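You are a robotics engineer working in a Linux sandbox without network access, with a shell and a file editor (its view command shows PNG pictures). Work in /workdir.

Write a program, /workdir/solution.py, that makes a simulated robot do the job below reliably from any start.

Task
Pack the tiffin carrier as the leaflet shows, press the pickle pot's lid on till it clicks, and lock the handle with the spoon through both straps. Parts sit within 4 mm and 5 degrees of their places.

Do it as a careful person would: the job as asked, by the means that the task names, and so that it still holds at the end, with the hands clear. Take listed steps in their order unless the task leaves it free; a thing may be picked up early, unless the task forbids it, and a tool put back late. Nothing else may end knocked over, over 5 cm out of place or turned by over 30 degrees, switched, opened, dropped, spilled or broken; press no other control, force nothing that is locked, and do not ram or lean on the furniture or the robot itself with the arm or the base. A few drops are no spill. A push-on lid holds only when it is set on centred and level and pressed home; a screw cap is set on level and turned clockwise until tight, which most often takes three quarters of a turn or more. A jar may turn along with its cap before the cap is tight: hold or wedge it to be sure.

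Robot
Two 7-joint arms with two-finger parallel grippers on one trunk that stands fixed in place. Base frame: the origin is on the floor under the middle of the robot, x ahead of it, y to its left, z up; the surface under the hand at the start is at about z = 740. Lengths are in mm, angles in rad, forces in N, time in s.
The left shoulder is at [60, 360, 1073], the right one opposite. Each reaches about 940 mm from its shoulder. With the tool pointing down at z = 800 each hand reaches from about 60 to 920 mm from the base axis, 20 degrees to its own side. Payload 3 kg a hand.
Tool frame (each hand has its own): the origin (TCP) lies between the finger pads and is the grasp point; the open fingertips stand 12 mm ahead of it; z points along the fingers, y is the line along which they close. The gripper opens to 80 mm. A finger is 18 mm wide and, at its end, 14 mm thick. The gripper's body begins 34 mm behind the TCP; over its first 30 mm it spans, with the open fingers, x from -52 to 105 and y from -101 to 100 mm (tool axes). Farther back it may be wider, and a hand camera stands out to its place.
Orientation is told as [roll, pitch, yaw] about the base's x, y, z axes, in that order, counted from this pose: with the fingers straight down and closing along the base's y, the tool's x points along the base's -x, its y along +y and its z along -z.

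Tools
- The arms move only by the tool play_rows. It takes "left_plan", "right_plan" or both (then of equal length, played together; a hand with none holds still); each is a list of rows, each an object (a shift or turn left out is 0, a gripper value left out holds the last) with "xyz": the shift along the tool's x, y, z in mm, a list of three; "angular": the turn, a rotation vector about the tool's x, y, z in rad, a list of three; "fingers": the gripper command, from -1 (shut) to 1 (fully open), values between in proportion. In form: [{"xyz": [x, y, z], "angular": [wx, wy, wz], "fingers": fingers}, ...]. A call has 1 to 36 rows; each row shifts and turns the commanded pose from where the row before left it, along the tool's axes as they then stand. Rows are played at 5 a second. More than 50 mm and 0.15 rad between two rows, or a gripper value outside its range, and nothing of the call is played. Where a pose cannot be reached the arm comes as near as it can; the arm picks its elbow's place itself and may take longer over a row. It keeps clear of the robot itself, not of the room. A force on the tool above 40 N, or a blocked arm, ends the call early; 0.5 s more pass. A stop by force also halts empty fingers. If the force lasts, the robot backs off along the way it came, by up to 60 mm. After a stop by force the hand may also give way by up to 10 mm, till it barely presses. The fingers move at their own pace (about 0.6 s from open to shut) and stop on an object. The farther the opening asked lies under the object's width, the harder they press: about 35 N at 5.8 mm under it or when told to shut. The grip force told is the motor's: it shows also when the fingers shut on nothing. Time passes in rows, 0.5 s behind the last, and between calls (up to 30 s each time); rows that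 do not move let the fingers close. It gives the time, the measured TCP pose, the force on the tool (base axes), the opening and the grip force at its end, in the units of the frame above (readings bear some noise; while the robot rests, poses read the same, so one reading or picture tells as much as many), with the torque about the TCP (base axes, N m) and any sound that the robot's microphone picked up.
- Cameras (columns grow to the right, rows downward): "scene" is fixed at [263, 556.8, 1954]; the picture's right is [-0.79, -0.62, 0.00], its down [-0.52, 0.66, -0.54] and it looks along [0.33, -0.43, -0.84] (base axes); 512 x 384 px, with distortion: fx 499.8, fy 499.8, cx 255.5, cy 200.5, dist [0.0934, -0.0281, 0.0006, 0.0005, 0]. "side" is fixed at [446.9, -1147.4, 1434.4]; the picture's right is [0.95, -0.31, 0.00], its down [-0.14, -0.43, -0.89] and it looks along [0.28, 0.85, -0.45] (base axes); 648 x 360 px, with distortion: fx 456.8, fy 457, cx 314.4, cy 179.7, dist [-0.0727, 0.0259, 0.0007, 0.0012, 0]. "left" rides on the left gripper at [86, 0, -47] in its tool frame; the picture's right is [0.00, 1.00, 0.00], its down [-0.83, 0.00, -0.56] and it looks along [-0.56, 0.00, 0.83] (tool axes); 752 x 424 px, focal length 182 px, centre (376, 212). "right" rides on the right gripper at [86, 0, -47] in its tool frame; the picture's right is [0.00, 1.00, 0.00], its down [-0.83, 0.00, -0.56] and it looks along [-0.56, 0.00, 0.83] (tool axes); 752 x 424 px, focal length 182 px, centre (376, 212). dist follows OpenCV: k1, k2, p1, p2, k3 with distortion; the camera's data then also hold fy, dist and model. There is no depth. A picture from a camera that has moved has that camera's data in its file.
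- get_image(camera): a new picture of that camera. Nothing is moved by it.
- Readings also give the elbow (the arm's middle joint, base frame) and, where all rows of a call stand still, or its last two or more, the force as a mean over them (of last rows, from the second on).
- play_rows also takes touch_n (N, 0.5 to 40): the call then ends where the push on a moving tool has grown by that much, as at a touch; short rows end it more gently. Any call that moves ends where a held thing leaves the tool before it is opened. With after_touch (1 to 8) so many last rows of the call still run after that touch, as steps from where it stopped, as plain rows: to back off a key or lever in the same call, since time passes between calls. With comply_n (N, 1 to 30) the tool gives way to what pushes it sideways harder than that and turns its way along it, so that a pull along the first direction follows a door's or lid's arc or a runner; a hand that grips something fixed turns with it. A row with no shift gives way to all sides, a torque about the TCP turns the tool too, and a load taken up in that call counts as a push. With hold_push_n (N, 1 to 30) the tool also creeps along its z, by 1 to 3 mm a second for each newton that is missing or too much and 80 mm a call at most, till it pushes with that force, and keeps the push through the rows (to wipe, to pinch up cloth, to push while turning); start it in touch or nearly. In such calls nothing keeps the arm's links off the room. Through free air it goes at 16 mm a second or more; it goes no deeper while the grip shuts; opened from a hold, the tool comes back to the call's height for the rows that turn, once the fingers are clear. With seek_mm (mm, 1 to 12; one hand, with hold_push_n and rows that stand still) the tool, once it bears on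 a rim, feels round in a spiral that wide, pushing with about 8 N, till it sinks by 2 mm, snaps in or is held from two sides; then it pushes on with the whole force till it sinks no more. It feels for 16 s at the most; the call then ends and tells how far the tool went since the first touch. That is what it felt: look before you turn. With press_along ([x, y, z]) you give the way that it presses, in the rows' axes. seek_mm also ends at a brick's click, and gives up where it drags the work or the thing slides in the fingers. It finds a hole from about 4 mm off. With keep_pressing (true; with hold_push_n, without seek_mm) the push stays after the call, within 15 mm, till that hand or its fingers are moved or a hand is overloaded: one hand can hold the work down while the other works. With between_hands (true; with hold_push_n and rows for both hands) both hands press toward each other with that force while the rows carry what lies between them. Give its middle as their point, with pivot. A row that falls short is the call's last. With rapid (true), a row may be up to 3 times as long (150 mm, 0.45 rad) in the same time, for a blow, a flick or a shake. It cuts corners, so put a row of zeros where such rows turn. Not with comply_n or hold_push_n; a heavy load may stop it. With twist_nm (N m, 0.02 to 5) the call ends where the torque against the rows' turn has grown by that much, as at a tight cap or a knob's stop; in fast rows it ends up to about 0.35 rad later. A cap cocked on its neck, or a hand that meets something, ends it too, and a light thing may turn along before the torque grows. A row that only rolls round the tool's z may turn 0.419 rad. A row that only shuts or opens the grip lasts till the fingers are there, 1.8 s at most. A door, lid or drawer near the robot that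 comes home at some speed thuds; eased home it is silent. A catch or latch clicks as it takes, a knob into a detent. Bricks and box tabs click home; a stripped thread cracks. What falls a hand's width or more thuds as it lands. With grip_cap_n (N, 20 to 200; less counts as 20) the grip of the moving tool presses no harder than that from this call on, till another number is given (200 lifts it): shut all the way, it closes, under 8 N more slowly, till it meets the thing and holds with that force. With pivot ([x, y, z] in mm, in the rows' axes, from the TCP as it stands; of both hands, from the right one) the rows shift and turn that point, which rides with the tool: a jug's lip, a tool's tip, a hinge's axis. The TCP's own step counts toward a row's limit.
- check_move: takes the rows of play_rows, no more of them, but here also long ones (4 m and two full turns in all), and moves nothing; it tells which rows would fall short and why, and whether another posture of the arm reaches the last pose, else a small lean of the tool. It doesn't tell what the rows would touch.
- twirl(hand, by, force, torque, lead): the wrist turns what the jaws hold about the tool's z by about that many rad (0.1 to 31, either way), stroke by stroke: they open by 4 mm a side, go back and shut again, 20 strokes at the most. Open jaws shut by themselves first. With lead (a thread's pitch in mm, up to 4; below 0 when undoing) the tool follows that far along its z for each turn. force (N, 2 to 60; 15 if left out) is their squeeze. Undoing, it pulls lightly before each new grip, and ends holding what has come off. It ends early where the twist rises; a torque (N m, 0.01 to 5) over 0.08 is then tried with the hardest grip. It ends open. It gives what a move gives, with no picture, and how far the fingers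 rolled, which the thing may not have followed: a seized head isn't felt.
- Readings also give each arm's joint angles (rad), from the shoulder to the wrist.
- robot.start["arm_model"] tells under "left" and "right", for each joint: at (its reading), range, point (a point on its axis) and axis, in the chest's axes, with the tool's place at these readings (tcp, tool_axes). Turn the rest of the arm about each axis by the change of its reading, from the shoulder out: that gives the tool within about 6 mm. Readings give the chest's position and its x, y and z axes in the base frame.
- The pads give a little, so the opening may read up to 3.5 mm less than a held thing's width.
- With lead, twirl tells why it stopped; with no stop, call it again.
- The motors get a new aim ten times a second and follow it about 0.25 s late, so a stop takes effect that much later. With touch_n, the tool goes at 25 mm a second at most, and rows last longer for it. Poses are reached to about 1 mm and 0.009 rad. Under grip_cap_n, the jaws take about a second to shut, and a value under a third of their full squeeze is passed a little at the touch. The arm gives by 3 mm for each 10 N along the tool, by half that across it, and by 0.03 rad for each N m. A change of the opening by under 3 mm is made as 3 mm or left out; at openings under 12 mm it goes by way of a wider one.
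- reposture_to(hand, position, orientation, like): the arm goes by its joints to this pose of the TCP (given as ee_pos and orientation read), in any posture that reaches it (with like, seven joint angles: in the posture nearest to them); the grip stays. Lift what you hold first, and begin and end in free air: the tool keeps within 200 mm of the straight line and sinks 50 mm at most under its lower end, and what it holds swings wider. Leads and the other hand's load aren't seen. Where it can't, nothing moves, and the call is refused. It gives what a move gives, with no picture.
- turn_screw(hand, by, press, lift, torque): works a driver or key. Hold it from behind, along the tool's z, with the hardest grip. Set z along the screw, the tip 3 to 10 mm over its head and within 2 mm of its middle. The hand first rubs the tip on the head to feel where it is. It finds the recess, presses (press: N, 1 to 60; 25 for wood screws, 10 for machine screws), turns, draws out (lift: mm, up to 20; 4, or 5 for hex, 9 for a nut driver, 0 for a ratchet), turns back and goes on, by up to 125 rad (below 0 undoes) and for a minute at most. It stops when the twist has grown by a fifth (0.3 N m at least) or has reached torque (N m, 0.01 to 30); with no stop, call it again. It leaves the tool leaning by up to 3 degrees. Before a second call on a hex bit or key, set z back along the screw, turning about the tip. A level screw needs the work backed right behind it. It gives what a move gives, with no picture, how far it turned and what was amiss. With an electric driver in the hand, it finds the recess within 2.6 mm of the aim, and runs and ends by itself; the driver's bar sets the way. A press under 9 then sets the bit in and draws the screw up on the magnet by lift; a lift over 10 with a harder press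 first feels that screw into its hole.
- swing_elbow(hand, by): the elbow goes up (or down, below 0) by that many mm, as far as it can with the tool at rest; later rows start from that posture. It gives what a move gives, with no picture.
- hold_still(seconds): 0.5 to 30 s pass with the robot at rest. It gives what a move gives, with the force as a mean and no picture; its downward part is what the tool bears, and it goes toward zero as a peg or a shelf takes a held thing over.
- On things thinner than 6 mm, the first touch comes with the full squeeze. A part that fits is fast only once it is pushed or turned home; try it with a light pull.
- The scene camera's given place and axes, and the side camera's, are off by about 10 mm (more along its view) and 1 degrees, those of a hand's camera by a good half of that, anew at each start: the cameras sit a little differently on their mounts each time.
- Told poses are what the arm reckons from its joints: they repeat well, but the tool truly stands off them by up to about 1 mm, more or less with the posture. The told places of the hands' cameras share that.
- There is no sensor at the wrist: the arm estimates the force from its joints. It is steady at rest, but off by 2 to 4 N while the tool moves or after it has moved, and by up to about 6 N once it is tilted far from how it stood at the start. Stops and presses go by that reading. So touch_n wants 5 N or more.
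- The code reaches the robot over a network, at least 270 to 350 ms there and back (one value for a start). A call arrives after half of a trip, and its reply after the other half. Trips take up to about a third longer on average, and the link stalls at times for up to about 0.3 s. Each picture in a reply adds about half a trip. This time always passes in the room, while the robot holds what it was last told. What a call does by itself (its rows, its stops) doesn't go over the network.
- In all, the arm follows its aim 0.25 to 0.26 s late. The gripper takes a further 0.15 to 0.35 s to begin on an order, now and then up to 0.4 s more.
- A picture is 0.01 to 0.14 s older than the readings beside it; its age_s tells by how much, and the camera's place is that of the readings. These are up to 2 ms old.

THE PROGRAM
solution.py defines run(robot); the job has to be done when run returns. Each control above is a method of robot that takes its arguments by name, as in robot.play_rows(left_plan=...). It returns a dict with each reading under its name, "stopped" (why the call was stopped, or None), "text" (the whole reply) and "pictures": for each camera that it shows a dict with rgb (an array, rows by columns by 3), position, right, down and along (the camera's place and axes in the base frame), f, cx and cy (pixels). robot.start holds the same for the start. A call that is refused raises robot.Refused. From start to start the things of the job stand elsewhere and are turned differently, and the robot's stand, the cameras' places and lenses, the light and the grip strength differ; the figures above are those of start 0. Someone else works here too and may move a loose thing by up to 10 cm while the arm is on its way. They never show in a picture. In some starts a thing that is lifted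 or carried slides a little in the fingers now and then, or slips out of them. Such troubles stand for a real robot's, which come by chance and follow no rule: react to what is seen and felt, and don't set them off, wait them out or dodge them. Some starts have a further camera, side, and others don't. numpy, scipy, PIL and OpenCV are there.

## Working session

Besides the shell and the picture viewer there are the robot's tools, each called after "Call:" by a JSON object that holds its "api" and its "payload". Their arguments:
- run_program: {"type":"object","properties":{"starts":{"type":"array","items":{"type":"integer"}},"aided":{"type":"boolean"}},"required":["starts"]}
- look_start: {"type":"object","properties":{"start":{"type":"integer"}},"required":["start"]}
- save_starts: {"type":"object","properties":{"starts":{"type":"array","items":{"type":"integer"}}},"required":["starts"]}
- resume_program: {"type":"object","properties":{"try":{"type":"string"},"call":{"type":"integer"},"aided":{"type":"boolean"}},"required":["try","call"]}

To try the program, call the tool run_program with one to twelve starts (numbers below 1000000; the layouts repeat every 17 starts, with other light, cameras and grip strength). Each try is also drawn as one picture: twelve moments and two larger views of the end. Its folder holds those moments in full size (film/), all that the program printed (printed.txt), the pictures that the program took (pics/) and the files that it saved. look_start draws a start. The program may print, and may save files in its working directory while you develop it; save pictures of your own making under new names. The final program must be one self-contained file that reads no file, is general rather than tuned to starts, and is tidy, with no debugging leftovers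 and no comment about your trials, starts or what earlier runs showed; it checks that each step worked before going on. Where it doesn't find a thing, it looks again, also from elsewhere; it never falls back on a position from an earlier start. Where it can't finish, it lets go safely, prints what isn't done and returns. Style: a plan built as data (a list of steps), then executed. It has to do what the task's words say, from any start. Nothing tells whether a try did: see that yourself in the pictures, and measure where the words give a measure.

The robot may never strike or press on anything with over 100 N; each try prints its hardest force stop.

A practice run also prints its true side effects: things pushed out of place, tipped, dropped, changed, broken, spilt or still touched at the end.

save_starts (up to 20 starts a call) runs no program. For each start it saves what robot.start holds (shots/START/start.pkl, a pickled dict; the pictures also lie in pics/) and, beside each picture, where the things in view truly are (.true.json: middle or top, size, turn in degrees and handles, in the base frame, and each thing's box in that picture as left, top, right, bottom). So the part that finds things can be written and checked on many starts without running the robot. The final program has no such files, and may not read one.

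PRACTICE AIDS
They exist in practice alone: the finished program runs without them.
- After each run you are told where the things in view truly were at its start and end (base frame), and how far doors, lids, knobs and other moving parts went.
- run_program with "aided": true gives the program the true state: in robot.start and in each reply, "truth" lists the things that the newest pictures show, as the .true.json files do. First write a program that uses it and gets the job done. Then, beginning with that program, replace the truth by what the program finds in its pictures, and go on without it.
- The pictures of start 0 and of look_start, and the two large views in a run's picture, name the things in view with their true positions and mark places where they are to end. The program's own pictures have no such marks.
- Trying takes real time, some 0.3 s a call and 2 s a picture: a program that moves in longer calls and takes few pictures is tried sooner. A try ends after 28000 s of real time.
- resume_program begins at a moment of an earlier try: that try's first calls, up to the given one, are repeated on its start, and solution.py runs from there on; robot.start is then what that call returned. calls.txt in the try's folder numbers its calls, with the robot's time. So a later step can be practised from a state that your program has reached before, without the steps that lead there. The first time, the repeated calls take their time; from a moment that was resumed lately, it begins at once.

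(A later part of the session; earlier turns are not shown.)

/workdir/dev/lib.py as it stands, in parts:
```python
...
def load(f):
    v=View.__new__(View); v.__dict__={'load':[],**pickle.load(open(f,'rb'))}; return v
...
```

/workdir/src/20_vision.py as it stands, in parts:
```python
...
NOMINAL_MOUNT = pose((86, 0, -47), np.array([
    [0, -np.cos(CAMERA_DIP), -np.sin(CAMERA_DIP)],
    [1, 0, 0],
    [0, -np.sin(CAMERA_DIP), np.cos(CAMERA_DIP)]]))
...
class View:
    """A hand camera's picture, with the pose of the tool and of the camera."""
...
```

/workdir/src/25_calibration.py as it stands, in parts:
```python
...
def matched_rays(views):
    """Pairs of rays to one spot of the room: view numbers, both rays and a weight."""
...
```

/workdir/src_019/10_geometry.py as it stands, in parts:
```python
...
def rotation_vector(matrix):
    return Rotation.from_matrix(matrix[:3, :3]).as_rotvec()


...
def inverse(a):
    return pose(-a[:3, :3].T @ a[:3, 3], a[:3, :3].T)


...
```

```bash
cd /workdir; cat src/25_calibration.py; cat dev/cal.py; cat /tmp/t6.py; cat dev/show.py
```

```text
# ---------------------------------------------------------------- hand cameras

def finger_edges(opening):
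    """Edges of the fingers' bright side faces, in the tool's frame."""
    white = dict(contrast=1, layer="grey", spacing=1.0)
    result = []
    for side in (-1, 1):
        def at(x, y, z):
            return x, side * (opening / 2 + y), z
        result += [line(at(9, 9.42, -3), at(9, 9.42, 8.5), -side * Y, **white),
                   line(at(9, 14.51, -3), at(9, 14.51, 8.5), side * Y, **white),
                   line(at(9, 10.8, 10.43), at(9, 13, 10.43), Z, weight=2, **white),
                   line(at(10.5, 15.64, -7), at(10.5, 24.27, -20), side * Y, **white),
                   line(at(10.5, 25.5, -23), at(10.5, 25.5, -28), side * Y, **white),
                   line(at(10.5, 15, -30.14), at(10.5, 25, -30.14), -Z, **white)]
    return result


def features(view):
    grey = cv2.createCLAHE(2.0, (6, 4)).apply(cv2.cvtColor(view.rgb, cv2.COLOR_RGB2GRAY))
    free = 255 - 255 * cv2.dilate(view.cover(), np.ones((45, 45), np.uint8))
    sift = cv2.SIFT_create(2500, contrastThreshold=0.02, enable_precise_upscale=True)
    marks, looks = sift.detectAndCompute(grey, free)
    if looks is None:
        return np.zeros((0, 2)), np.zeros(0), np.zeros((0, 128), np.float32)
    return (np.array([mark.pt for mark in marks]), np.array([mark.size for mark in marks]),
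            np.sqrt(looks / looks.sum(1, keepdims=True)))


def matched_rays(views):
    """Pairs of rays to one spot of the room: view numbers, both rays and a weight."""
    found = [features(view) for view in views]
    pairs = []
    for i, j in itertools.combinations(range(len(views)), 2):
        (uv_i, size_i, look_i), (uv_j, size_j, look_j) = found[i], found[j]
        if norm(views[i].eye - views[j].eye) < 40 or min(len(uv_i), len(uv_j)) < 2:
            continue
        alike = look_i @ look_j.T
        rows, partner = np.arange(len(uv_i)), alike.argmax(1)
        mutual = alike.argmax(0)[partner] == rows
        second, first = np.sort(np.partition(alike, -2, axis=1)[:, -2:], axis=1).T
        ray_i, ray_j = views[i].rays(uv_i), views[j].rays(uv_j[partner])
        off_plane = np.sum(np.cross(unit(views[j].eye - views[i].eye), unit(ray_i) @ views[i].camera[:3, :3].T)
                           * (unit(ray_j) @ views[j].camera[:3, :3].T), 1)
        good = mutual & (1 - first < 0.64 * (1 - second)) & (np.abs(off_plane) < 0.06)
        weight = 1 / np.maximum(1, np.maximum(size_i, size_j[partner]) / 3)
        pairs.append(np.column_stack([rows * 0 + i, rows * 0 + j, ray_i, ray_j, weight])[good])
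    return np.vstack(pairs) if pairs else np.zeros((0, 9))


def ray_misses(views, pairs, mount):
    """By how many pixels matched rays miss each other with the camera on this mount."""
    cameras = np.array([view.tool @ mount for view in views])
    one, other = cameras[pairs[:, 0].astype(int)], cameras[pairs[:, 1].astype(int)]
    a = np.einsum("nij,nj->ni", one[:, :3, :3], pairs[:, 2:5])
    b = np.einsum("nij,nj->ni", other[:, :3, :3], pairs[:, 5:8])
    base = other[:, :3, 3] - one[:, :3, 3]
    slope_a = np.einsum("nji,nj->ni", one[:, :3, :2], np.cross(b, base))
    slope_b = np.einsum("nji,nj->ni", other[:, :3, :2], np.cross(base, a))
    miss = np.sum(np.cross(base, a) * b, 1) / np.hypot(norm(slope_a), norm(slope_b))
    return miss * views[0].focal * pairs[:, 8]


def calibrate_mount(views):
    """Where the camera really sits on the hand, from views of the room and of the own fingers.

    Returns None if the views disagree.
    """
    pairs = matched_rays(views)
    if len(pairs) < 60:
        return None
    scale = np.array([1, 1, 1, 0.01, 0.01, 0.01])

    def mount(x):
        return nudged(NOMINAL_MOUNT, x * scale)

    def finger_misses(x, points, pixels, normals):
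        local = carry(inverse(mount(x)), points)
        uv = local[:, :2] / local[:, 2:] * views[0].focal + views[0].centre
        return np.sum((uv - pixels) * normals, 1)

    def with_fingers(x):
        """The mount refined on the fingers' edges, and the share of these edges that then lie in place."""
        for reach in (5, 3, 1.5):
            hits = []
            for view in views:
                view.camera = view.tool @ mount(x)
                for edges in finger_edges(view.opening):
                    seen, uv, normal, trust = find_edges(view, edges.at(view.tool), reach, faint=12)
                    hits.append((edges.points[seen], uv, normal, 0.4 * edges.weight * trust))
            *marks, weights = (np.concatenate(column) for column in zip(*hits))
            x = least_squares(lambda x: np.r_[ray_misses(views, pairs, mount(x)), weights * finger_misses(x, *marks)],
                              x, loss="cauchy", f_scale=0.15 * reach).x
        return x, np.mean([np.mean((weights > 0) & (np.abs(finger_misses(x, *marks)) < 0.6))
                           for *marks, weights in hits if len(weights)])

    x = np.zeros(6)
    for slack in (3, 1, 0.3):
        x = least_squares(lambda x: ray_misses(views, pairs, mount(x)), x, loss="cauchy", f_scale=slack).x
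    along_fingers = np.r_[NOMINAL_MOUNT[2, :3], 0, 0, 0]     # the room tells little about that shift
    x, share = max((with_fingers(x + shift * along_fingers) for shift in range(-6, 7, 2)), key=lambda fit: fit[1])
    for view in views:
        view.camera = view.tool @ mount(x)
    agreed = share > 0.25 and np.mean(np.abs(ray_misses(views, pairs, mount(x))) < 1) > 0.4
    return mount(x) if agreed and norm(x[:3]) < 35 else None


import os
os.environ['OMP_NUM_THREADS']=os.environ['OPENBLAS_NUM_THREADS']='1'
exec(open('/workdir/dev/lib.py').read())
cv2.setNumThreads(1)
def pics(d,arm):
    return [f for f in sorted(glob.glob(f'{d}/pics/*_{arm}.json')) if not f.split('/')[-1].startswith('000')]
def view_of(f,mount=NOMINAL_MOUNT,opening=80.):
    j=json.load(open(f)); j['rgb']=cv2.imread(f[:-4]+'png')[:,:,::-1]
    return View(j,mount,opening)
def vec(m): d=inverse(NOMINAL_MOUNT)@m; return np.r_[d[:3,3],np.degrees(rotation_vector(d))]
exec(open('/workdir/dev/show.py').read())
np.set_printoptions(precision=2,sign=' ',floatmode='fixed')
def xs(m): d=inverse(NOMINAL_MOUNT)@m; return np.r_[d[:3,3],np.degrees(rotation_vector(d))]
m=pickle.load(open('/tmp/m.pk','rb')); g=Run('040_start82').mounts
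for a in m: print(a,xs(m[a]),xs(g[a]))
src=open('/workdir/src/25_calibration.py').read().replace("    x, share = max((with_fingers(x + shift * along_fingers) for shift in range(-6, 7, 2)), key=lambda fit: fit[1])",
"    print('rays',len(pairs),x); F=[with_fingers(x + shift * along_fingers) for shift in range(-6, 7, 2)]\n    for q,s in F: print(xs(mount(q)),round(s,3),np.mean(np.abs(ray_misses(views, pairs, mount(q))) < .5).round(3))\n    x,share=max(F,key=lambda f:f[1])")
exec(src)
Clean('039_start82'); print(); Clean('040_start82')
exec(open('/workdir/dev/lib.py').read())
def draw(v,edges,k=2,box=None,col=(0,255,0)):
    x0,y0,x1,y1=box or (0,0,752,424)
    im=cv2.resize(v.rgb[y0:y1,x0:x1,::-1],None,fx=k,fy=k,interpolation=cv2.INTER_CUBIC)
    for e in edges:
        uv=v.project(e.points); uv=uv[np.isfinite(uv).all(1)]
        for q in uv:
            q=((q-(x0,y0)+.5)*k-.5).round().astype(int)
            if 0<=q[0]<im.shape[1]-1 and 0<=q[1]<im.shape[0]-1: im[q[1]:q[1]+1+(k>3),q[0]:q[0]+1+(k>3)]=col
    return np.ascontiguousarray(im[::-1,::-1])
def ol(outline,v,P): return [e.at(P) for e in outline(carry(inverse(P),v.eye))]
def G(run,n): return load(glob.glob(f'/workdir/runs/{run}*/{n:02d}_*.pkl')[0])
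import re
def views_of(run):
    """(number, tag, part name, view) for a run of x2"""
    txt=open(f'/workdir/runs/{run}/log.txt').read()
    marks=[(int(m.group(2)),m.group(1)) for m in re.finditer(r'===== (.*?) (?:left|right) lean .*\[(\d+)\]',txt)]
    out=[]
    for f in glob.glob(f'/workdir/runs/{run}/[0-9]*_*.pkl'):
        n,tag=f.split('/')[-1][:-4].split('_'); n=int(n)
        out.append((n,tag,[p for k,p in marks if k<n][-1],f))
    return sorted(out)
def frame_truth(run):
    txt=open(f'/workdir/runs/{run}/log.txt').read()
    m=re.search(r'base .*TRUE c\[(.*?), (.*?), 837.0\] z.*yaw(.*?) tilt',txt)
    return upright((float(m.group(1)),float(m.group(2)),740),rad(float(m.group(3))))
def around(v,p,w,h):
    c=v.project(np.asarray(p,float)).round().astype(int); x0=int(np.clip(c[0]-w//2,0,752-w)); y0=int(np.clip(c[1]-h//2,0,424-h))
    return (x0,y0,x0+w,y0+h)
BYNAME={p.name:p for p in [FRAME,LEAFLET]+CONTENTS}
class Run:
    def __init__(s,name):
        s.dir=sorted(glob.glob(f'/workdir/runs/{name}*'))[0]; d=pickle.load(open(s.dir+'/meta.pk','rb')); s.meta=d['META']; s.fits=d['FITS']; s.mounts=d['mounts']
        fs=sorted((f[:-5] for f in glob.glob(s.dir+'/pics/*.json') if '000_' not in f and 'true' not in f),key=lambda f:int(f.split('/')[-1].split('_')[0])); s.files=dict(zip(sorted(s.meta)[::-1],fs[::-1]))
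    def view(s,call):
        m=s.meta[call]; f=s.files[call]
        pic=json.load(open(f+'.json')); pic['rgb']=cv2.imread(f+'.png')[:,:,::-1]
        v=View(pic,s.mounts[m['arm']],m['opening']); v.call=call; v.meta=m; return v
    def fit(s,call,who=None): return [f for f in s.fits if f[0]==call and who in(None,f[1])][0]
class Clean:
    """A run without tracing: its pictures and the calibration made anew from them."""
    def __init__(s,name):
        s.dir='/workdir/runs/'+name
        fs=[f[:-5] for f in glob.glob(s.dir+'/pics/*.json') if '000_' not in f and 'true' not in f]
        s.files=dict(sorted((int(f.split('/')[-1].split('_')[0]),f) for f in fs)); s.mounts={}
        for a in('left','right'):
            s.mounts[a]=NOMINAL_MOUNT; s.mounts[a]=calibrate_mount([s.view(n) for n,f in s.files.items() if f.endswith(a)][:6])
    def view(s,n,opening=80.0):
        f=s.files[n]; pic=json.load(open(f+'.json')); pic['rgb']=cv2.imread(f+'.png')[:,:,::-1]
        v=View(pic,s.mounts[f.split('_')[-1]],opening); v.arm=f.split('_')[-1]; return v
```

```bash
cd /workdir; ls runs | tail -40; ls dev; grep -n "calibrate\|share" src/*.py
```

```text
033_start36
033_start37
033_start47
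033_start50
033_start52
033_start54
033_start55
033_start56
033_start57
033_start58
033_start62
034_start56
035_start56
036_start56
037_start63
037_start64
037_start65
037_start66
037_start67
037_start68
037_start69
037_start70
037_start71
037_start72
037_start73
037_start74
038_start73
039_start75
039_start76
039_start77
039_start78
039_start79
039_start80
039_start81
039_start82
039_start83
039_start84
039_start85
039_start86
040_start82
acc.py
acc2.py
ba.py
base.py
build.py
cal.py
cal006.pkl
chk.py
clean_031.py
clean_039.py
crop.py
det_test.py
ed.py
fing.py
fing2.py
fing3.py
fit_test.py
fk.py
fuzz.py
fuzz2.py
fuzz3.py
lay.py
leaf_test.py
lib.py
m1.py
m2.py
m3.py
m4.py
meas.py
mont.py
obs_test.py
plan_test.py
show.py
slips.py
summ.py
trace.py
wat.py
x1.py
x2.py
x3.py
x4.py
x5.py
x6.py
x_common.py
src/10_geometry.py:87:def between(a, b, share):
src/10_geometry.py:89:    return pose(a[:3, 3] + share * (b[:3, 3] - a[:3, 3]), a[:3, :3] @ rotation(share * turn))
src/20_vision.py:209:    """A fitted pose, the share of the model's visible edges that the pictures confirm, and their number."""
src/20_vision.py:211:    share: float
src/20_vision.py:258:    return max(fits, key=lambda fit: fit.share)
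src/25_calibration.py:64:def calibrate_mount(views):
src/25_calibration.py:83:        """The mount refined on the fingers' edges, and the share of these edges that then lie in place."""
src/25_calibration.py:101:    x, share = max((with_fingers(x + shift * along_fingers) for shift in range(-6, 7, 2)), key=lambda fit: fit[1])
src/25_calibration.py:104:    agreed = share > 0.25 and np.mean(np.abs(ray_misses(views, pairs, mount(x))) < 1) > 0.4
src/30_arm.py:31:    """The shares of a way that are done after each row; the first row and the last are shorter."""
src/30_arm.py:103:        for share in easing(max(distance / pace.shift, (abs(swing) + lean) / pace.turn)):
src/30_arm.py:104:            at = between(start, unswung, share)
src/30_arm.py:105:            poses.append(pose(at[:3, 3], rotation(share * swing * Z) @ at[:3, :3]))
src/45_finding.py:115:            if (fit.share > (best.share if best else 0.5) and fit.count > 30 and abs(fit.place[2, 3] - height) < 8
src/45_finding.py:123:    return fit_pose(outline, [view], place, (1, 1, 1, 0, 0, 0), (2, 1.5)).share > 0.45
src/45_finding.py:133:    if still.share > 0.8:
src/45_finding.py:138:    return best if best.count > 1.2 * still.count + 5 and best.share > still.share + 0.1 else still
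src/55_ways.py:60:        share = np.linspace(0, 1, len(routes[0]))
src/55_ways.py:62:            offsets = bulge * np.minimum(1, 3.5 * np.minimum(share, 1 - share))[:, None] * sideways
src/60_packer.py:60:    def calibrate(self, arm):
src/60_packer.py:68:            mount = calibrate_mount(views)
src/60_packer.py:97:                found.append((fit.share, form, upright((*fit.place[:2, 3], height), yaw_of(fit.place))))
src/60_packer.py:121:        if fit.share < 0.62:
src/60_packer.py:205:            if fit.share < 0.3:
src/60_packer.py:232:            if fit.share > 0.4 and fit.place[2, 3] < target[2, 3] + 8:
src/60_packer.py:239:        if fit.share < 0.45:
src/60_packer.py:309:        if fit.share < 0.4 or norm((fit.place - guess)[:3, 3]) > 10:
src/60_packer.py:369:        if head.share < 0.35:
src/60_packer.py:374:        if spoon.share < 0.4:
src/60_packer.py:399:        views = [view for arm in self.arms for view in self.calibrate(arm)]
src/60_packer.py:514:            if fit.share < 0.45:
```

```bash
cd /workdir; cat src/60_packer.py; nproc; free -g
```

```text
# ---------------------------------------------------------------- the work

TABLE = 740.0
WORK_AREA = (450, -750), (1150, 750)
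OVERHEAD = 250.0
# x, y, z, yaw and lean of the left tool for the first views; the right one mirrors them.
SURVEY = [(600, 200, 1080, 0, 0), (700, 250, 1020, -60, 0), (650, 100, 1030, 0, -20),
          (640, 230, 1020, 60, 0), (560, 300, 1020, 0, 20), (690, 200, 1030, -90, -20)]
ATTEMPTS = 10


def seated(part, seat, place):
    off = inverse(seat) @ place
    turned = part.turns != ROUND and abs(yaw_of(off)) > rad(5)
    return norm(off[:2, 3]) < 3.5 and abs(off[2, 3]) < 3.5 and tilt_of(off) < rad(3.5) and not turned


class Packer:
    """The robot at work: what it knows of the table, what it holds and what it can do."""

    def __init__(self, robot):
        self.arms = [Arm(robot, "left"), Arm(robot, "right")]
        self.layout = Layout(TABLE)
        self.load = None        # the transfer under way
        self.locking = None     # the transfer that brings the spoon to the straps
        self.astray = []        # parts that are not where the layout has them

    # Moving.

    def go(self, arm, target):
        """Move an arm through the room."""
        if self.load:
            part, held = self.load.part, inverse(self.load.grip)
            poses = way(arm, target, self.layout, [part], load_balls(part, held) if arm is self.load.arm else NOTHING)
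        else:
            poses = way(arm, target, self.layout)
        self.expect_free(arm.play(poses))

    @staticmethod
    def expect_free(stopped):
        if stopped:
            raise Trouble(f"a move ended early ({stopped})")

    def park(self, arm):
        if gap(arm.aim, arm.home)[0] > 20:
            self.go(arm, arm.home)
            if arm.wound:
                arm.unwind()

    def other(self, arm):
        return self.arms[arm is self.arms[0]]

    def rise(self, arm, height, spare=6.0):
        """Up, till the TCP is this high over the table, and back only as far as the arm's reach demands."""
        target = within_reach(arm, raised(arm.aim, self.layout.table + height), spare)
        self.expect_free(arm.move(target, pace=STEADY))

    # Finding things.

    def calibrate(self, arm):
        """Views of the table, from which the arm also learns how its camera sits."""
        self.park(self.other(arm))
        views = []
        for shift in (0, 50):
            for x, y, z, yaw, lean in SURVEY:
                self.go(arm, tool_pose((x - shift, arm.side * (y + shift), z), arm.side * rad(yaw), rad(lean)))
                views.append(arm.look())
            mount = calibrate_mount(views)
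            if mount is not None:
                arm.mount = mount
                return views
        raise Trouble(f"the views of the {arm.name} camera disagree")

    def views_of(self, x, y):
        """Views of a point of the table from three sides."""
        point = np.array([x, y, self.layout.table])
        arm = min(self.arms, key=lambda arm: norm(arm.shoulder - point))
        self.park(self.other(arm))
        arm.play([arm.aim], 80)
        away, views = point - arm.shoulder, []
        for turn, elevation in ((0, 70), (-50, 55), (50, 55)):
            tool = look_pose(point, 330, np.arctan2(away[1], away[0]) + rad(turn), rad(elevation))
            self.go(arm, within_reach(arm, raised(tool, self.layout.table + OVERHEAD), 20))
            views.append(arm.look())
        return views

    def outline(self, part):
        return carrier_outline(self.layout.packed) if part is FRAME else part.outline

    def spot(self, part, chart, fallen=False):
        """Whether the chart shows the part, upright or perhaps fallen over.  If so, its place is noted."""
        ways = [(form, self.layout.table + height) for form in forms(part) for height in form.heights]
        found = []
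        for form, height in ways if fallen else ways[:1]:
            fit = detect(form, self.outline(form), chart, height)
            if fit:
                found.append((fit.share, form, upright((*fit.place[:2, 3], height), yaw_of(fit.place))))
        if found:
            self.layout = self.layout.moved(*max(found, key=lambda find: find[0])[1:])
        return bool(found)

    def search(self, part):
        """Look for a part round where it was last, then from other places all over the table."""
        if self.layout.form_of(part):
            last = self.layout.places[self.layout.form_of(part)][:2, 3]
            views = self.views_of(*last)
            if self.spot(part, Chart(views, last - 230, last + 230), True) or self.spot_in_frame(part, views):
                return
        for x in (720, 860):
            views = [view for y in (450, 150, -150, -450) for view in self.views_of(x, y)]
            if self.spot(part, Chart(views, *WORK_AREA), True):
                return
        raise Trouble(f"the {part.name} is not to be seen")

    def spot_in_frame(self, part, views):
        """Whether the views show the part at its seat, or nearly.  If so, that is noted."""
        if part is FRAME:
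            return False
        seat = self.layout.seat(part)
        fit = self.locate(part, views, seat)
        if fit.share < 0.62:
            return False
        self.layout = self.layout.packing(part) if seated(part, seat, fit.place) else self.layout.moved(part, fit.place)
        return True

    def locate(self, part, views, guess):
        """The fit of a part that may lie askew, leaving out what the straps hide."""
        if self.layout.in_frame(part, guess):
            straps = [carry(self.layout.places[FRAME], cloud) for cloud in FRAME.body()[1:]]
            views = [view.past([carry(inverse(view.tool), strap) for strap in straps]) for view in views]
        return fit_pose(part.outline, views, guess, (3, 3, 4, 0.08, 0.08, 0 if part.turns == ROUND else 0.08))

    def lost(self, part, why):
        if forms(part)[0] not in self.astray:
            self.astray.append(forms(part)[0])
        return Trouble(f"the {part.name} {why}")

    # Taking and carrying.

    def close_in(self, move, opening):
        """Bring the open fingers round a part, looking again at each height.  Returns where the part is."""
        arm, part, place, views = move.arm, move.part, move.source, []
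        play = (6, 6, 2, *[0.04 * self.layout.in_frame(part, place)] * 2, 0 if part.turns == ROUND else 0.08)
        self.park(self.other(arm))
        if arm.wound:
            self.park(arm)
        arm.play([arm.aim], opening)
        for height in (110, 45, 0):
            tool = shifted(place @ move.grip, height * Z)
            if not views:
                self.go(arm, within_reach(arm, tool))
            elif arm.move(tool, pace=STEADY if height else SLOW, **{} if height else {"touch_n": 8}):
                if gap(arm.tool, tool)[0] > 4:
                    self.layout.failed.append((arm, move.hold))
                    raise self.lost(part, "could not be reached")
            views.append(arm.look())
            fit = fit_pose(part.outline, views, place, play)
            if displacement(part, fit.place, place) > 12 or not confirms(views[-1], part.outline, fit.place):
                raise self.lost(part, "is not where it was")
            place = pose((*fit.place[:2, 3], place[2, 3]), fit.place[:3, :3])
            if part in forms(POT_LID) and pot_lid_by_shade(views, place) is not part:
                self.layout = self.layout.moved(pot_lid_by_shade(views, place), place)
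                raise Trouble("the pot lid lies the other way up")
        self.layout = self.layout.moved(part, place)
        return place

    def draw_near(self, part):
        """Slide a tin that no hand can grip to where one can."""
        move = self.layout.pull(self.arms, part) if part in TINS else None
        if not move:
            raise Trouble(f"no arm can bring the {part.name} to its place")
        end = self.close_in(move, 80) @ inverse(move.source) @ move.target
        move.arm.move(end @ pose(5 * Y) @ move.grip, pace=Pace(3, 0.01), touch_n=12)
        move.arm.move(shifted(move.arm.aim, -5 * end[:3, 1]), pace=SLOW)
        self.layout = self.layout.moved(part, end)
        self.rise(move.arm, 120)
        self.search(part)

    def take(self, move):
        """Grip a part and lift it a little."""
        arm, part = move.arm, move.part
        place = self.close_in(move, part.gape)
        arm.shut_on(part)
        self.load = replace(move, source=place)
        self.expect_held()
        self.expect_free(arm.move(shifted(arm.aim, 14 * Z), pace=SLOW))
        self.measure_grip()
        if displacement(part, inverse(self.load.grip), inverse(move.grip)) > 6:
            raise Trouble(f"the {part.name} has slid in the fingers")

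    def expect_held(self):
        if not self.load.arm.grips(self.load.part.width):
            raise Trouble(f"the {self.load.part.name} is not in the fingers")

    def measure_grip(self, noise=0.0):
        """Look how the load lies in the fingers.

        Returns the view and whether the load has moved by more than the noise; only then is its grip changed.
        """
        load = self.load
        self.expect_held()
        view, held, slid = load.arm.look(), inverse(load.grip), False
        if load.part is not SPOON:
            fit = held_pose(load.part, view, held)
            if fit.share < 0.3:
                raise Trouble(f"the {load.part.name} hangs askew in the fingers")
            slid = displacement(load.part, fit.place, held) > noise
            if slid:
                held, load.grip = fit.place, inverse(fit.place)
        return view.past([carry(held, cloud) for cloud in load.part.body()]), slid

    def bring(self, place, pace=SLOW):
        """Move the load straight to a pose.  Returns whether it met something on the way."""
        stopped = self.load.arm.move(place @ self.load.grip, pace=pace, touch_n=6.5)
        self.expect_held()
        return bool(stopped)

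    def let_go(self, target):
        """Lower the load till it stands, open the fingers and withdraw them.  Returns where it is seen to be."""
        arm, part = self.load.arm, self.load.part
        self.bring(shifted(target, -7 * Z), CREEP)
        down, self.load = arm.aim, None
        self.layout = self.layout.moved(part, target)
        for attempt in range(3):
            if attempt:     # it may cling to a finger
                arm.move(down, pace=SLOW, touch_n=6.5)
                arm.shut_on(part)
            arm.set_opening(part.gape)
            self.expect_free(arm.move(shifted(down, 14 * Z), pace=SLOW))
            views = [arm.look()]
            fit = self.locate(part, views, target)
            if fit.share > 0.4 and fit.place[2, 3] < target[2, 3] + 8:
                break
        height = down[2, 3] - self.layout.table
        for rise in (40, max(75, OVERHEAD - height) if self.layout.in_frame(part, target) else 75):
            self.rise(arm, height + rise)
            views.append(arm.look())
        fit = self.locate(part, views, target)
        if fit.share < 0.45:
            raise self.lost(part, "is not where it was set down")
        return fit.place

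    def set_on_table(self, target):
        arm, part = self.load.arm, self.load.part
        self.go(arm, shifted(target, 14 * Z) @ self.load.grip)
        with contextlib.suppress(Trouble):
            self.measure_grip()
        self.bring(shifted(target, 7 * Z))
        place = self.let_go(target)
        self.layout = self.layout.moved(part, upright((*place[:2, 3], target[2, 3]), yaw_of(place)))

    # Turning a fallen part over.

    def hand_over(self):
        """Pass the load through the air to the other hand, which takes it the right way up."""
        giver, part = self.load.arm, forms(self.load.part)[0]
        taker = self.other(giver)
        cost, giving, taking, hold = meeting(self.load.part, self.load.grip, giver, taker)
        if not np.isfinite(cost):
            raise Trouble(f"the {taker.name} hand cannot get at the {part.name}")
        tools = {giver: giving, taker: taking}
        taker.play([taker.aim], part.gape)
        for arm, tool in tools.items():
            self.go(arm, pointing_down(drawn_back(tool, APART)))
        try:
            for arm, tool in tools.items():
                self.expect_free(arm.move(drawn_back(tool, APART), drawn_back(tool, 30), pace=STEADY))
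                self.expect_free(arm.move(tool, pace=SLOW, touch_n=10))
            taker.shut_on(part)
            if not taker.grips(part.width):
                raise Trouble(f"the {taker.name} hand has missed the {part.name}")
            self.layout = self.layout.moved(part, self.load.source)
            self.load = replace(self.load, part=part, arm=taker, hold=hold, grip=hold.grip, source=None)
        finally:
            self.part_hands(tools)

    def part_hands(self, tools):
        """Open the empty hand, draw both hands back from the poses in which they meet and point them down."""
        arms = [self.other(self.load.arm), self.load.arm]
        arms[0].set_opening(max(arms[0].opening + 14, 26))
        for distance, arm in itertools.product((50, APART), arms):
            way_out = distance - gap(arm.aim, tools[arm])[0]
            if way_out > 5:
                self.expect_free(arm.move(drawn_back(arm.aim, way_out), pace=STEADY))
        for arm in arms:
            self.expect_free(arm.move(pointing_down(arm.aim), pace=STEADY))
        self.park(arms[0])

    def stand_up(self, part):
        """See to it that a part stands upright."""
        form = self.layout.form_of(part)
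        if form is not part:
            move = self.layout.pick_up(self.arms, form)
            if not move:
                raise Trouble(f"no arm can get at the fallen {part.name}")
            self.take(move)
            self.hand_over()
            self.measure_grip()
            self.put_back()

    # Setting parts in.

    def gauge(self, views, target):
        """The load's seat as these views show it, from the frame or from the part that takes it."""
        layout, part = self.layout, self.load.part
        base = {POT: SALAD, POT_LID: POT}.get(part, FRAME)
        guess = shifted(layout.place(base), (target - layout.seat(part))[:3, 3])
        fit = fit_pose(self.outline(base), views, guess, (4, 4, 2, 0, 0, 0.04 * (base is FRAME)))
        if fit.share < 0.4 or norm((fit.place - guess)[:3, 3]) > 10:
            raise self.lost(FRAME, "is not where it was")
        seen = upright((*fit.place[:2, 3], guess[2, 3]), yaw_of(fit.place))
        if base is FRAME:
            self.layout = layout.moved(FRAME, seen)
        return seen @ inverse(guess) @ target

    def line_up(self, target, clear):
        """Look into the frame from beside and from above, and hold the load over its seat.  Returns the seat."""
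        arm = self.load.arm
        over = shifted(target, (clear + 6) * Z) @ self.load.grip
        off_axis = inverse(self.load.grip)[1, 3]
        side = np.sign(off_axis if abs(off_axis) > 20 else np.dot(over[:3, 1], (arm.aim - over)[:3, 3]) or 1)
        self.go(arm, within_reach(arm, over @ pose(70 * side * Y)))
        views = [self.measure_grip()[0]]
        for height in (clear + 6, clear):
            target = self.gauge(views, target)
            self.expect_free(arm.move(shifted(target, height * Z) @ self.load.grip, pace=STEADY))
            views.append(self.measure_grip(2.5)[0])
        return self.gauge(views, target)

    def lower(self, target, clear):
        """Let the load down between the straps, stage by stage.  Returns whether it has at most brushed them."""
        for height in [clear - depth for depth in (12, 28, 46, 66, 116) if clear - depth > 15] + [9]:
            for last_try in (False, True):
                touched = self.bring(shifted(target, height * Z))
                if self.measure_grip(3.5)[1] or (touched and last_try):
                    return False
                if not touched:
                    break
        return True

    def set_in(self, target):
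        """Bring the load over the frame, line it up and lower it into its seat."""
        arm, part = self.load.arm, self.load.part
        clear = self.layout.table + STRAP_TOP + 6 - target[2, 3]
        for _ in range(3):
            target = self.line_up(target, clear)
            height = arm.aim[2, 3] - self.layout.table
            if self.lower(target, clear):
                place = self.let_go(target)
                if not seated(part, target, place):
                    self.layout = self.layout.moved(part, place)
                    raise Trouble(f"the {part.name} is not seated")
                self.layout = self.layout.packing(part)
                return
            self.rise(arm, height + 6)
        raise Trouble(f"the {part.name} does not go in")

    # Threading the spoon.

    def watch(self, watcher, poses, frame):
        """Measure spoon and straps from the side.  Returns the frame's pose and the last view."""
        holder, views = self.load.arm, []
        if gap(watcher.aim, poses[-1])[0] < gap(watcher.aim, poses[0])[0]:
            poses = poses[::-1]
        for tool in poses:
            self.go(watcher, tool)
            views.append(watcher.look())
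        head = fit_along(head_outline, views, frame, (4, 4, 3, 0, 0, 0.04))
        if head.share < 0.35:
            raise self.lost(FRAME, "is not where it was")
        straps = fit_pose(straps_outline, views, head.place, (2, 2, 0, 0, 0, 0.02), (2, 1.5, 1.5))
        tool = holder.look().tool
        spoon = fit_pose(SPOON.outline, views, tool @ inverse(self.load.grip), (3, 3, 3, 0.02, 0.06, 0.04))
        if spoon.share < 0.4:
            raise Trouble("the spoon hangs askew in the fingers")
        self.load.grip = inverse(spoon.place) @ tool
        return straps.place, views[-1]

    def thread(self, watcher, frame, view):
        """Push the spoon through both slots, as long as the carrier stands still.  Returns whether it is through."""
        holder = self.load.arm

        def carrier(view):
            return fit_along(head_outline, [view], frame, (4, 0, 0, 0, 0, 0)).place

        at_rest = carrier(view)
        for tip in (65, 56, 46, 20, -20, -55, -64, -74, -88):
            stopped = holder.move(spoon_pose(frame, tip) @ self.load.grip, pace=Pace(3, 0.01), touch_n=6.5)
            self.expect_held()
            holder.look()
            if stopped or gap(at_rest, carrier(watcher.look()))[0] > 2:
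                holder.move(spoon_pose(frame, 80) @ self.load.grip, pace=SLOW)
                return False
        return True

    # The steps of the plan.

    def survey(self):
        views = [view for arm in self.arms for view in self.calibrate(arm)]
        chart = Chart(views, *WORK_AREA)
        self.spot(LEAFLET, chart)
        for part in [FRAME] + CONTENTS:
            if not self.spot(part, chart):
                self.search(part)
        self.layout.fixtures = [SPOON_REST.at(self.layout.places[SPOON])]
        footprints = np.vstack([solid.underside() for solid in self.layout.solids(LEAFLET)])
        self.layout.worktop = cv2.convexHull(footprints[:, :2].astype(np.float32))[:, 0]

    def place_frame(self):
        move = self.layout.frame_move(self.arms)
        if move:
            self.take(move)
            self.set_on_table(move.target)

    def pack(self, part):
        for _ in range(4):
            if part in self.layout.packed:
                return
            self.stand_up(part)
            move = self.layout.next_transfer(self.arms, part)
            if move:
                self.take(move)
                (self.set_in if self.layout.in_frame(part, move.target) else self.set_on_table)(move.target)
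            else:
                self.draw_near(part)
        if part not in self.layout.packed:
            raise Trouble(f"the {part.name} has not come to its place")

    def press(self, part):
        """Press with both fingertips, harder and harder, till the lid clicks.  They also keep the pot centred."""
        self.pack(part)
        if self.clicked():
            return
        options = []
        for arm, hold in itertools.product(self.arms, part.holds):
            grip = pose((0, 0, part.solids[0].top + FINGERTIP), hold.grip[:3, :3])
            place, cost = self.layout.stance(arm, part, grip, self.layout.seat(part))
            options.append((cost + 3 * hold.cost + gap(arm.aim, place @ grip)[0] / 100, arm, grip, place))
        _, arm, grip, place = min(options, key=lambda option: option[0])
        self.park(self.other(arm))
        views = []
        for height in (70, 25):
            self.go(arm, shifted(place @ grip, height * Z))
            arm.set_opening(14)
            views.append(arm.look())
            fit = fit_pose(part.outline, views, place, (4, 4, 2, 0, 0, 0))
            if not confirms(views[-1], part.outline, fit.place):
                raise self.lost(FRAME, "is not where it was")
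        tool = pose((*fit.place[:2, 3], place[2, 3]), place[:3, :3]) @ grip
        middle = fit_pose(self.outline(FRAME), views, self.layout.places[FRAME], (4, 4, 2, 0, 0, 0.04)).place
        arm.move(shifted(tool, 7 * Z), pace=SLOW, touch_n=6.5)
        arm.move(shifted(tool, -6 * Z), pace=CREEP, touch_n=6.5)
        goal = shifted(arm.look().tool, (middle - fit.place)[:3, 3])
        for force in (10, 15, 20, 25, 30, 30):
            if not self.clicked():
                centred = shifted(arm.aim, np.clip((goal - arm.aim)[:3, 3], -1.5, 1.5) * (1, 1, 0))
                arm.play([centred] * 6, hold_push_n=force, press_along=(-Z @ tool[:3, :3]).tolist())
                arm.look()
        arm.move(shifted(arm.aim, 25 * Z), pace=STEADY)
        arm.look()
        self.rise(arm, tool[2, 3] - self.layout.table + 45)
        if not self.clicked():
            self.layout = self.layout.moved(part, fit.place).unpacking(part)
            raise Trouble(f"the {part.name} does not click")

    def clicked(self):
        return any(sound in arm.sounds for arm in self.arms for sound in ("snap", "click"))

    def lock(self, part):
        """One hand threads the spoon through the straps while the other one's camera watches."""
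        if part in self.layout.packed:
            return
        move = self.layout.next_transfer(self.arms, part)
        if not move:
            raise Trouble("no arm can bring the spoon to the straps")
        self.locking, holder, watcher = move, move.arm, self.other(move.arm)
        frame = move.target @ inverse(part.seat)
        self.layout = self.layout.moved(FRAME, frame)
        self.take(move)
        self.go(holder, within_reach(holder, spoon_pose(frame, 110) @ self.load.grip))
        frame = self.gauge([self.measure_grip()[0]], move.target) @ inverse(part.seat)
        self.bring(spoon_pose(frame, 80))
        tools = np.array([spoon_pose(frame, tip) @ self.load.grip for tip in (80, -88)])
        poses = self.layout.watch_poses(watcher, frame, STRAP_AT, holder, tools)
        if len(poses) < 2:
            self.layout.failed.append((holder, move.hold))
            raise Trouble("the other hand has no room to watch the spoon")
        watcher.play([watcher.aim], 80)
        for allowed in (1.5, 1.5, 2, 2.5, 3, 3.5):
            frame, view = self.watch(watcher, poses, frame)
            if displacement(part, holder.aim @ inverse(self.load.grip), spoon_pose(frame, 80)) > allowed:
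                self.bring(spoon_pose(frame, 80))
            elif self.thread(watcher, frame, view):
                break
        else:
            raise Trouble("the spoon does not go through the straps")
        self.park(watcher)
        self.layout, self.load = self.layout.packing(part), None
        holder.set_opening(part.gape)
        self.rise(holder, OVERHEAD)

    def settle(self, part):
        """Look at the threaded spoon from above.  If it is off its place, take it again and slide it there."""
        self.lock(part)
        arm, grip = self.locking.arm, self.locking.hold.grip
        for allowed in (1.5, 2, 2.5, 3):
            views = []
            for ahead in (45, 0):
                tool = raised(self.layout.seat(part) @ pose(-ahead * X) @ grip, self.layout.table + OVERHEAD)
                self.go(arm, within_reach(arm, tool))
                views.append(arm.look())
            seat = fit_along(head_outline, views, self.layout.places[FRAME], (4, 4, 3, 0, 0, 0.04)).place @ part.seat
            fit = fit_along(bowl_outline, views, seat, (4, 2, 0.5, 0, 0, 0))
            if fit.share < 0.45:
                self.layout = self.layout.unpacking(part)
                raise self.lost(part, "is not in the straps")
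            beyond = (inverse(seat) @ fit.place)[0, 3]
            if abs(beyond) < allowed:
                return
            self.expect_free(arm.move(fit.place @ grip, pace=SLOW, touch_n=8))
            arm.shut_on(part)
            arm.move(fit.place @ pose(-beyond * X) @ grip, pace=CREEP)
            arm.set_opening(part.gape)
            self.rise(arm, OVERHEAD)
        raise Trouble("the spoon does not stay in its place")

    def withdraw(self):
        for arm in self.arms:
            self.park(arm)

    # After a trouble.

    def put_back(self):
        """Set the load down where it came from, or on the nearest free spot."""
        load = self.load
        places = [] if load.source is None or self.layout.in_frame(load.part, load.source) else [load.source]
        spots = self.layout.free_spots(load.part, 20, 30)[0]
        places += [upright(spot) for spot in spots[np.argsort(norm(spots - load.arm.aim[:3, 3]))]]
        for place in places:
            place, cost = self.layout.stance(load.arm, load.part, load.grip, place)
            if np.isfinite(cost):
                return self.set_on_table(place)
        raise Trouble(f"there is no room for the {load.part.name}")

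    def recover(self):
        """Empty the hands, lift them clear and look for what has gone astray."""
        if self.load:
            arm, part = self.load.arm, self.load.part
            arm.play([arm.aim])
            if arm.grips(part.width):
                self.park(self.other(arm))
                self.put_back()
            else:
                below = arm.aim @ inverse(self.load.grip)
                self.layout = self.layout.moved(part, upright((*below[:2, 3], self.layout.table), yaw_of(below)))
                self.load = None
                self.astray.append(forms(part)[0])
                arm.set_opening(part.gape)
        for arm in self.arms:
            self.rise(arm, OVERHEAD, 25)
        while self.astray:
            self.search(self.astray[0])
            if self.astray.pop(0) is FRAME and not self.layout.packed:
                self.place_frame()

    def carry_out(self, step):
        """Try a step till it has worked.  Returns whether it has."""
        for attempt in range(ATTEMPTS):
            try:
                if attempt:
                    self.recover()
                step.action(self, *step.parts)
                return True
            except Trouble as trouble:
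                print(f"Trying to {step.words}: {trouble}.")
        return False

    def give_up(self):
        """Let go of any load as safely as may be and take the hands away."""
        self.astray = []
        for action in (self.recover, self.withdraw):
            try:
                action()
            except Trouble as trouble:
                print(f"While leaving the work: {trouble}.")


2
               total        used        free      shared  buff/cache   available
Mem:               3           0           3           0           0           3
Swap:              0           0           0
```

```bash
cd /workdir; cat src/70_plan.py; cat dev/lib.py; cat dev/ed.py; cat dev/build.py; for d in runs/0[1-4]*; do echo -n "$d:$(ls $d/pics 2>/dev/null | wc -l) "; done
```

```text
# ---------------------------------------------------------------- the plan

@dataclass
class Step:
    words: str
    action: callable
    parts: tuple = ()


PLAN = [
    Step("find the parts", Packer.survey),
    Step("stand the frame where both hands reach it", Packer.place_frame),
    Step("set the rice tin in the frame", Packer.pack, (RICE,)),
    Step("set the curry tin on the rice tin", Packer.pack, (CURRY,)),
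    Step("set the salad tin on the curry tin", Packer.pack, (SALAD,)),
    Step("set the pickle pot in the salad tin", Packer.pack, (POT,)),
    Step("lay the pot's lid on the pot", Packer.pack, (POT_LID,)),
    Step("press the pot's lid on till it clicks", Packer.press, (POT_LID,)),
    Step("lay the tiffin lid on the salad tin", Packer.pack, (LID,)),
    Step("slip the handle over both straps", Packer.pack, (HANDLE,)),
    Step("lock the handle with the spoon through both straps", Packer.lock, (SPOON,)),
    Step("see that the spoon lies in its place", Packer.settle, (SPOON,)),
    Step("take the hands away", Packer.withdraw),
]


def run(robot):
    packer = Packer(robot)
    for number, step in enumerate(PLAN):
        if not packer.carry_out(step):
            packer.give_up()
            print("Not done: " + "; ".join(left.words for left in PLAN[number:]) + ".")
            return
    print("The tiffin carrier is packed and locked.")
import glob,pickle,sys,time,json
for _f in sorted(glob.glob('/workdir/src/*.py')):
    exec(compile(open(_f).read(),_f,'exec'))
np.set_printoptions(precision=3,suppress=True,linewidth=200)
def mount_of(x): return nudged(NOMINAL_MOUNT,np.r_[x[:3],np.array(x[3:6])/100])
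def rect(v,T,xr,yr,k,gamma=0.7,grid=10):
    A,B=np.meshgrid(np.arange(*xr,1/k),np.arange(yr[1],yr[0],-1/k))
    uv=v.project(carry(T,np.stack([A,B,0*A],-1)))
    im=sample(v.rgb,uv)[:,:,::-1]
    im=np.ascontiguousarray((255*(im/255.)**gamma).astype(np.uint8))
    if grid:
        for x in np.arange(np.ceil(xr[0]/grid)*grid,xr[1],grid):
            c=int(round((x-xr[0])*k)); im[::6,c]=(0,255,0) if x else (0,0,255); cv2.putText(im,'%g'%x,(c+1,10),0,0.33,(0,255,255),1)
        for y in np.arange(np.ceil(yr[0]/grid)*grid,yr[1],grid):
            c=min(int(round((yr[1]-y)*k)),im.shape[0]-1); im[c,::6]=(0,255,0) if y else (0,0,255); cv2.putText(im,'%g'%y,(0,c-1),0,0.33,(0,255,255),1)
    return im
def tile(ims,cols,out='/workdir/view/a.png'):
    h=max(i.shape[0] for i in ims); w=max(i.shape[1] for i in ims); rows=(len(ims)+cols-1)//cols
    M=np.zeros((rows*h,cols*w,3),np.uint8)
    for k,i in enumerate(ims): M[k//cols*h:k//cols*h+i.shape[0],k%cols*w:k%cols*w+i.shape[1]]=i
    cv2.imwrite(out,M)
def load(f):
    v=View.__new__(View); v.__dict__={'load':[],**pickle.load(open(f,'rb'))}; return v
def state(f):
    st=pickle.load(open(f,'rb')); B={p.name:p for p in [FRAME,LEAFLET]+CONTENTS}; arms=[]
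    for d in st['arms']:
        a=Arm.__new__(Arm); a.__dict__.update(d); arms.append(a)
    d=st['L']; return arms,Layout(d['table'],{B[n]:P for n,P in d['places'].items()},tuple(B[n] for n in d['packed']),[Solid(**f) for f in d['fixtures']],d['worktop'])
def ed(f,*pairs):
    f=f if f.startswith(('dev/','/')) else __import__('glob').glob(f'/workdir/src/{f}*')[0]; s=open(f).read()
    for a,b in zip(pairs[::2],pairs[1::2]):
        if isinstance(a,tuple):
            i=s.index(a[0]); j=s.index(a[1],i+1) if a[1] else len(s); s=s[:i]+b+s[j:]
        else:
            assert s.count(a)==1,(s.count(a),a); s=s.replace(a,b)
    open(f,'w').write(s)
import glob,sys,base64,pickle
# build.py [extra files...]  -> solution.py
s=''.join(open(f).read() for f in sorted(glob.glob('/workdir/src/*.py')))
for f in sys.argv[1:]:
    if f.endswith('.st'):
        b=open(f,'rb').read(); s+='\nSTATE=%r\n'%base64.b64encode(b); print('resume at call',pickle.loads(b)['call'])
    elif '=' in f: s+='\n'+f+'\n'
    else: s+='\n'+open(f).read()
compile(s,'solution.py','exec')
open('/workdir/solution.py','w').write(s.rstrip('\n')+'\n')
runs/010_start0:216 runs/011_start0:34 runs/012_start0:22 runs/013_start0:58 runs/014_start1:206 runs/014_start2:60 runs/014_start3:224 runs/014_start4:206 runs/014_start5:162 runs/014_start6:210 runs/014_start7:210 runs/014_start8:224 runs/015_start0:410 runs/016_start0:442 runs/016_start1:256 runs/016_start2:596 runs/017_start2:60 runs/018_start0:344 runs/018_start1:318 runs/018_start3:328 runs/018_start4:304 runs/018_start5:468 runs/018_start6:384 runs/018_start7:330 runs/018_start8:458 runs/019_start10:304 runs/019_start11:312 runs/019_start12:320 runs/019_start13:390 runs/019_start14:322 runs/019_start15:464 runs/019_start16:312 runs/019_start19:324 runs/019_start5:318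 runs/019_start6:358 runs/019_start8:128 runs/019_start9:322 runs/020_start13:328 runs/020_start15:360 runs/020_start17:326 runs/020_start18:310 runs/020_start20:332 runs/020_start21:300 runs/020_start22:310 runs/020_start23:326 runs/020_start24:410 runs/020_start27:320 runs/020_start29:314 runs/020_start8:362 runs/021_start24:120 runs/022_start24:58 runs/023_start5:48 runs/024_start21:44 runs/025_start21:232 runs/026_start21:104 runs/027_start30:382 runs/027_start31:728 runs/027_start32:336 runs/027_start33:444 runs/027_start34:340 runs/027_start35:320 runs/027_start36:238 runs/027_start37:92 runs/027_start38:336 runs/027_start39:310 runs/027_start40:322 runs/027_start41:340 runs/028_start37:68 runs/029_start35:56 runs/030_start35:64 runs/031_start42:390 runs/031_start43:314 runs/031_start44:330 runs/031_start45:354 runs/031_start46:338 runs/031_start47:172 runs/031_start48:328 runs/031_start49:344 runs/031_start50:312 runs/031_start51:316 runs/031_start52:320 runs/031_start53:400 runs/032_start50:0 runs/033_start31:316 runs/033_start36:348 runs/033_start37:348 runs/033_start47:322 runs/033_start50:368 runs/033_start52:320 runs/033_start54:336 runs/033_start55:360 runs/033_start56:328 runs/033_start57:320 runs/033_start58:320 runs/033_start62:316 runs/034_start56:220 runs/035_start56:864 runs/036_start56:72 runs/037_start63:322 runs/037_start64:338 runs/037_start65:376 runs/037_start66:346 runs/037_start67:322 runs/037_start68:328 runs/037_start69:322 runs/037_start70:354 runs/037_start71:402 runs/037_start72:314 runs/037_start73:344 runs/037_start74:332 runs/038_start73:84 runs/039_start75:400 runs/039_start76:364 runs/039_start77:324 runs/039_start78:330 runs/039_start79:340 runs/039_start80:342 runs/039_start81:342 runs/039_start82:374 runs/039_start83:360 runs/039_start84:328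 runs/039_start85:360 runs/039_start86:342 runs/040_start82:240 
```

```bash
cd /workdir; cat > dev/cal_all.py <<'EOF'
import os
os.environ['OMP_NUM_THREADS']=os.environ['OPENBLAS_NUM_THREADS']='1'
exec(open('/workdir/dev/lib.py').read())
cv2.setNumThreads(1)
def vec(m): d=inverse(NOMINAL_MOUNT)@m; return np.r_[d[:3,3],np.degrees(rotation_vector(d))]
def surveys():
    seen={}
    for d in sorted(glob.glob('/workdir/runs/0*_start*')):
        if int(d.split('/')[-1][:3])<18: continue
        fs=[f[:-5] for f in glob.glob(d+'/pics/*.json') if '000_' not in f and 'true' not in f]
        fs=[f for _,f in sorted((int(f.split('/')[-1].split('_')[0]),f) for f in fs)]
        if len(fs)<12: continue
        for a in ('left','right'):
            F=[f for f in fs if f.endswith(a)][:6]
            if len(F)<6: continue
            p=np.array(json.load(open(F[0]+'.json'))['position'])
            if abs(p[2]-1127)>10 or abs(abs(p[1])-200)>10: continue
            seen[(d.split('/')[-1],a)]=F
    return seen
def views_from(F):
    out=[]
    for f in F:
        pic=json.load(open(f+'.json')); pic['rgb']=cv2.imread(f+'.png')[:,:,::-1]; out.append(View(pic,NOMINAL_MOUNT,80.0))
    return out
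EOF
cat > /tmp/c1.py <<'EOF'
exec(open('/workdir/dev/cal_all.py').read())
S=surveys(); print(len(S))
from multiprocessing import Pool
def f(k):
    return k,matched_rays(views_from(S[k]))
with Pool(2) as p: P=dict(p.map(f,list(S)))
pickle.dump((S,P),open('/tmp/pairs.pk','wb'))
print(sorted(len(v) for v in P.values()))
EOF
time python3 /tmp/c1.py
```

```text
186
[188, 236, 245, 246, 248, 259, 265, 269, 282, 292, 295, 312, 317, 325, 331, 331, 333, 334, 338, 341, 341, 344, 349, 350, 350, 362, 364, 369, 375, 377, 381, 381, 391, 399, 406, 408, 417, 425, 425, 425, 429, 429, 432, 432, 433, 438, 441, 443, 447, 448, 449, 450, 450, 452, 459, 462, 463, 463, 464, 466, 468, 471, 471, 472, 474, 477, 477, 479, 482, 483, 485, 486, 496, 499, 501, 503, 504, 507, 509, 514, 516, 520, 525, 526, 526, 531, 539, 542, 544, 548, 549, 549, 555, 556, 557, 559, 560, 560, 562, 564, 569, 570, 571, 575, 575, 575, 576, 576, 580, 582, 582, 583, 586, 588, 588, 590, 591, 593, 594, 598, 599, 605, 616, 624, 625, 627, 632, 633, 634, 635, 637, 640, 649, 656, 660, 675, 678, 682, 686, 697, 706, 709, 727, 730, 731, 732, 735, 736, 752, 753, 758, 758, 766, 769, 771, 773, 777, 786, 788, 790, 790, 791, 793, 803, 814, 823, 838, 841, 870, 876, 888, 893, 903, 917, 925, 947, 958, 976, 978, 982, 1032, 1032, 1066, 1091, 1146, 1166]
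real	1m34.774s
user	2m35.196s
sys	0m24.971s
```

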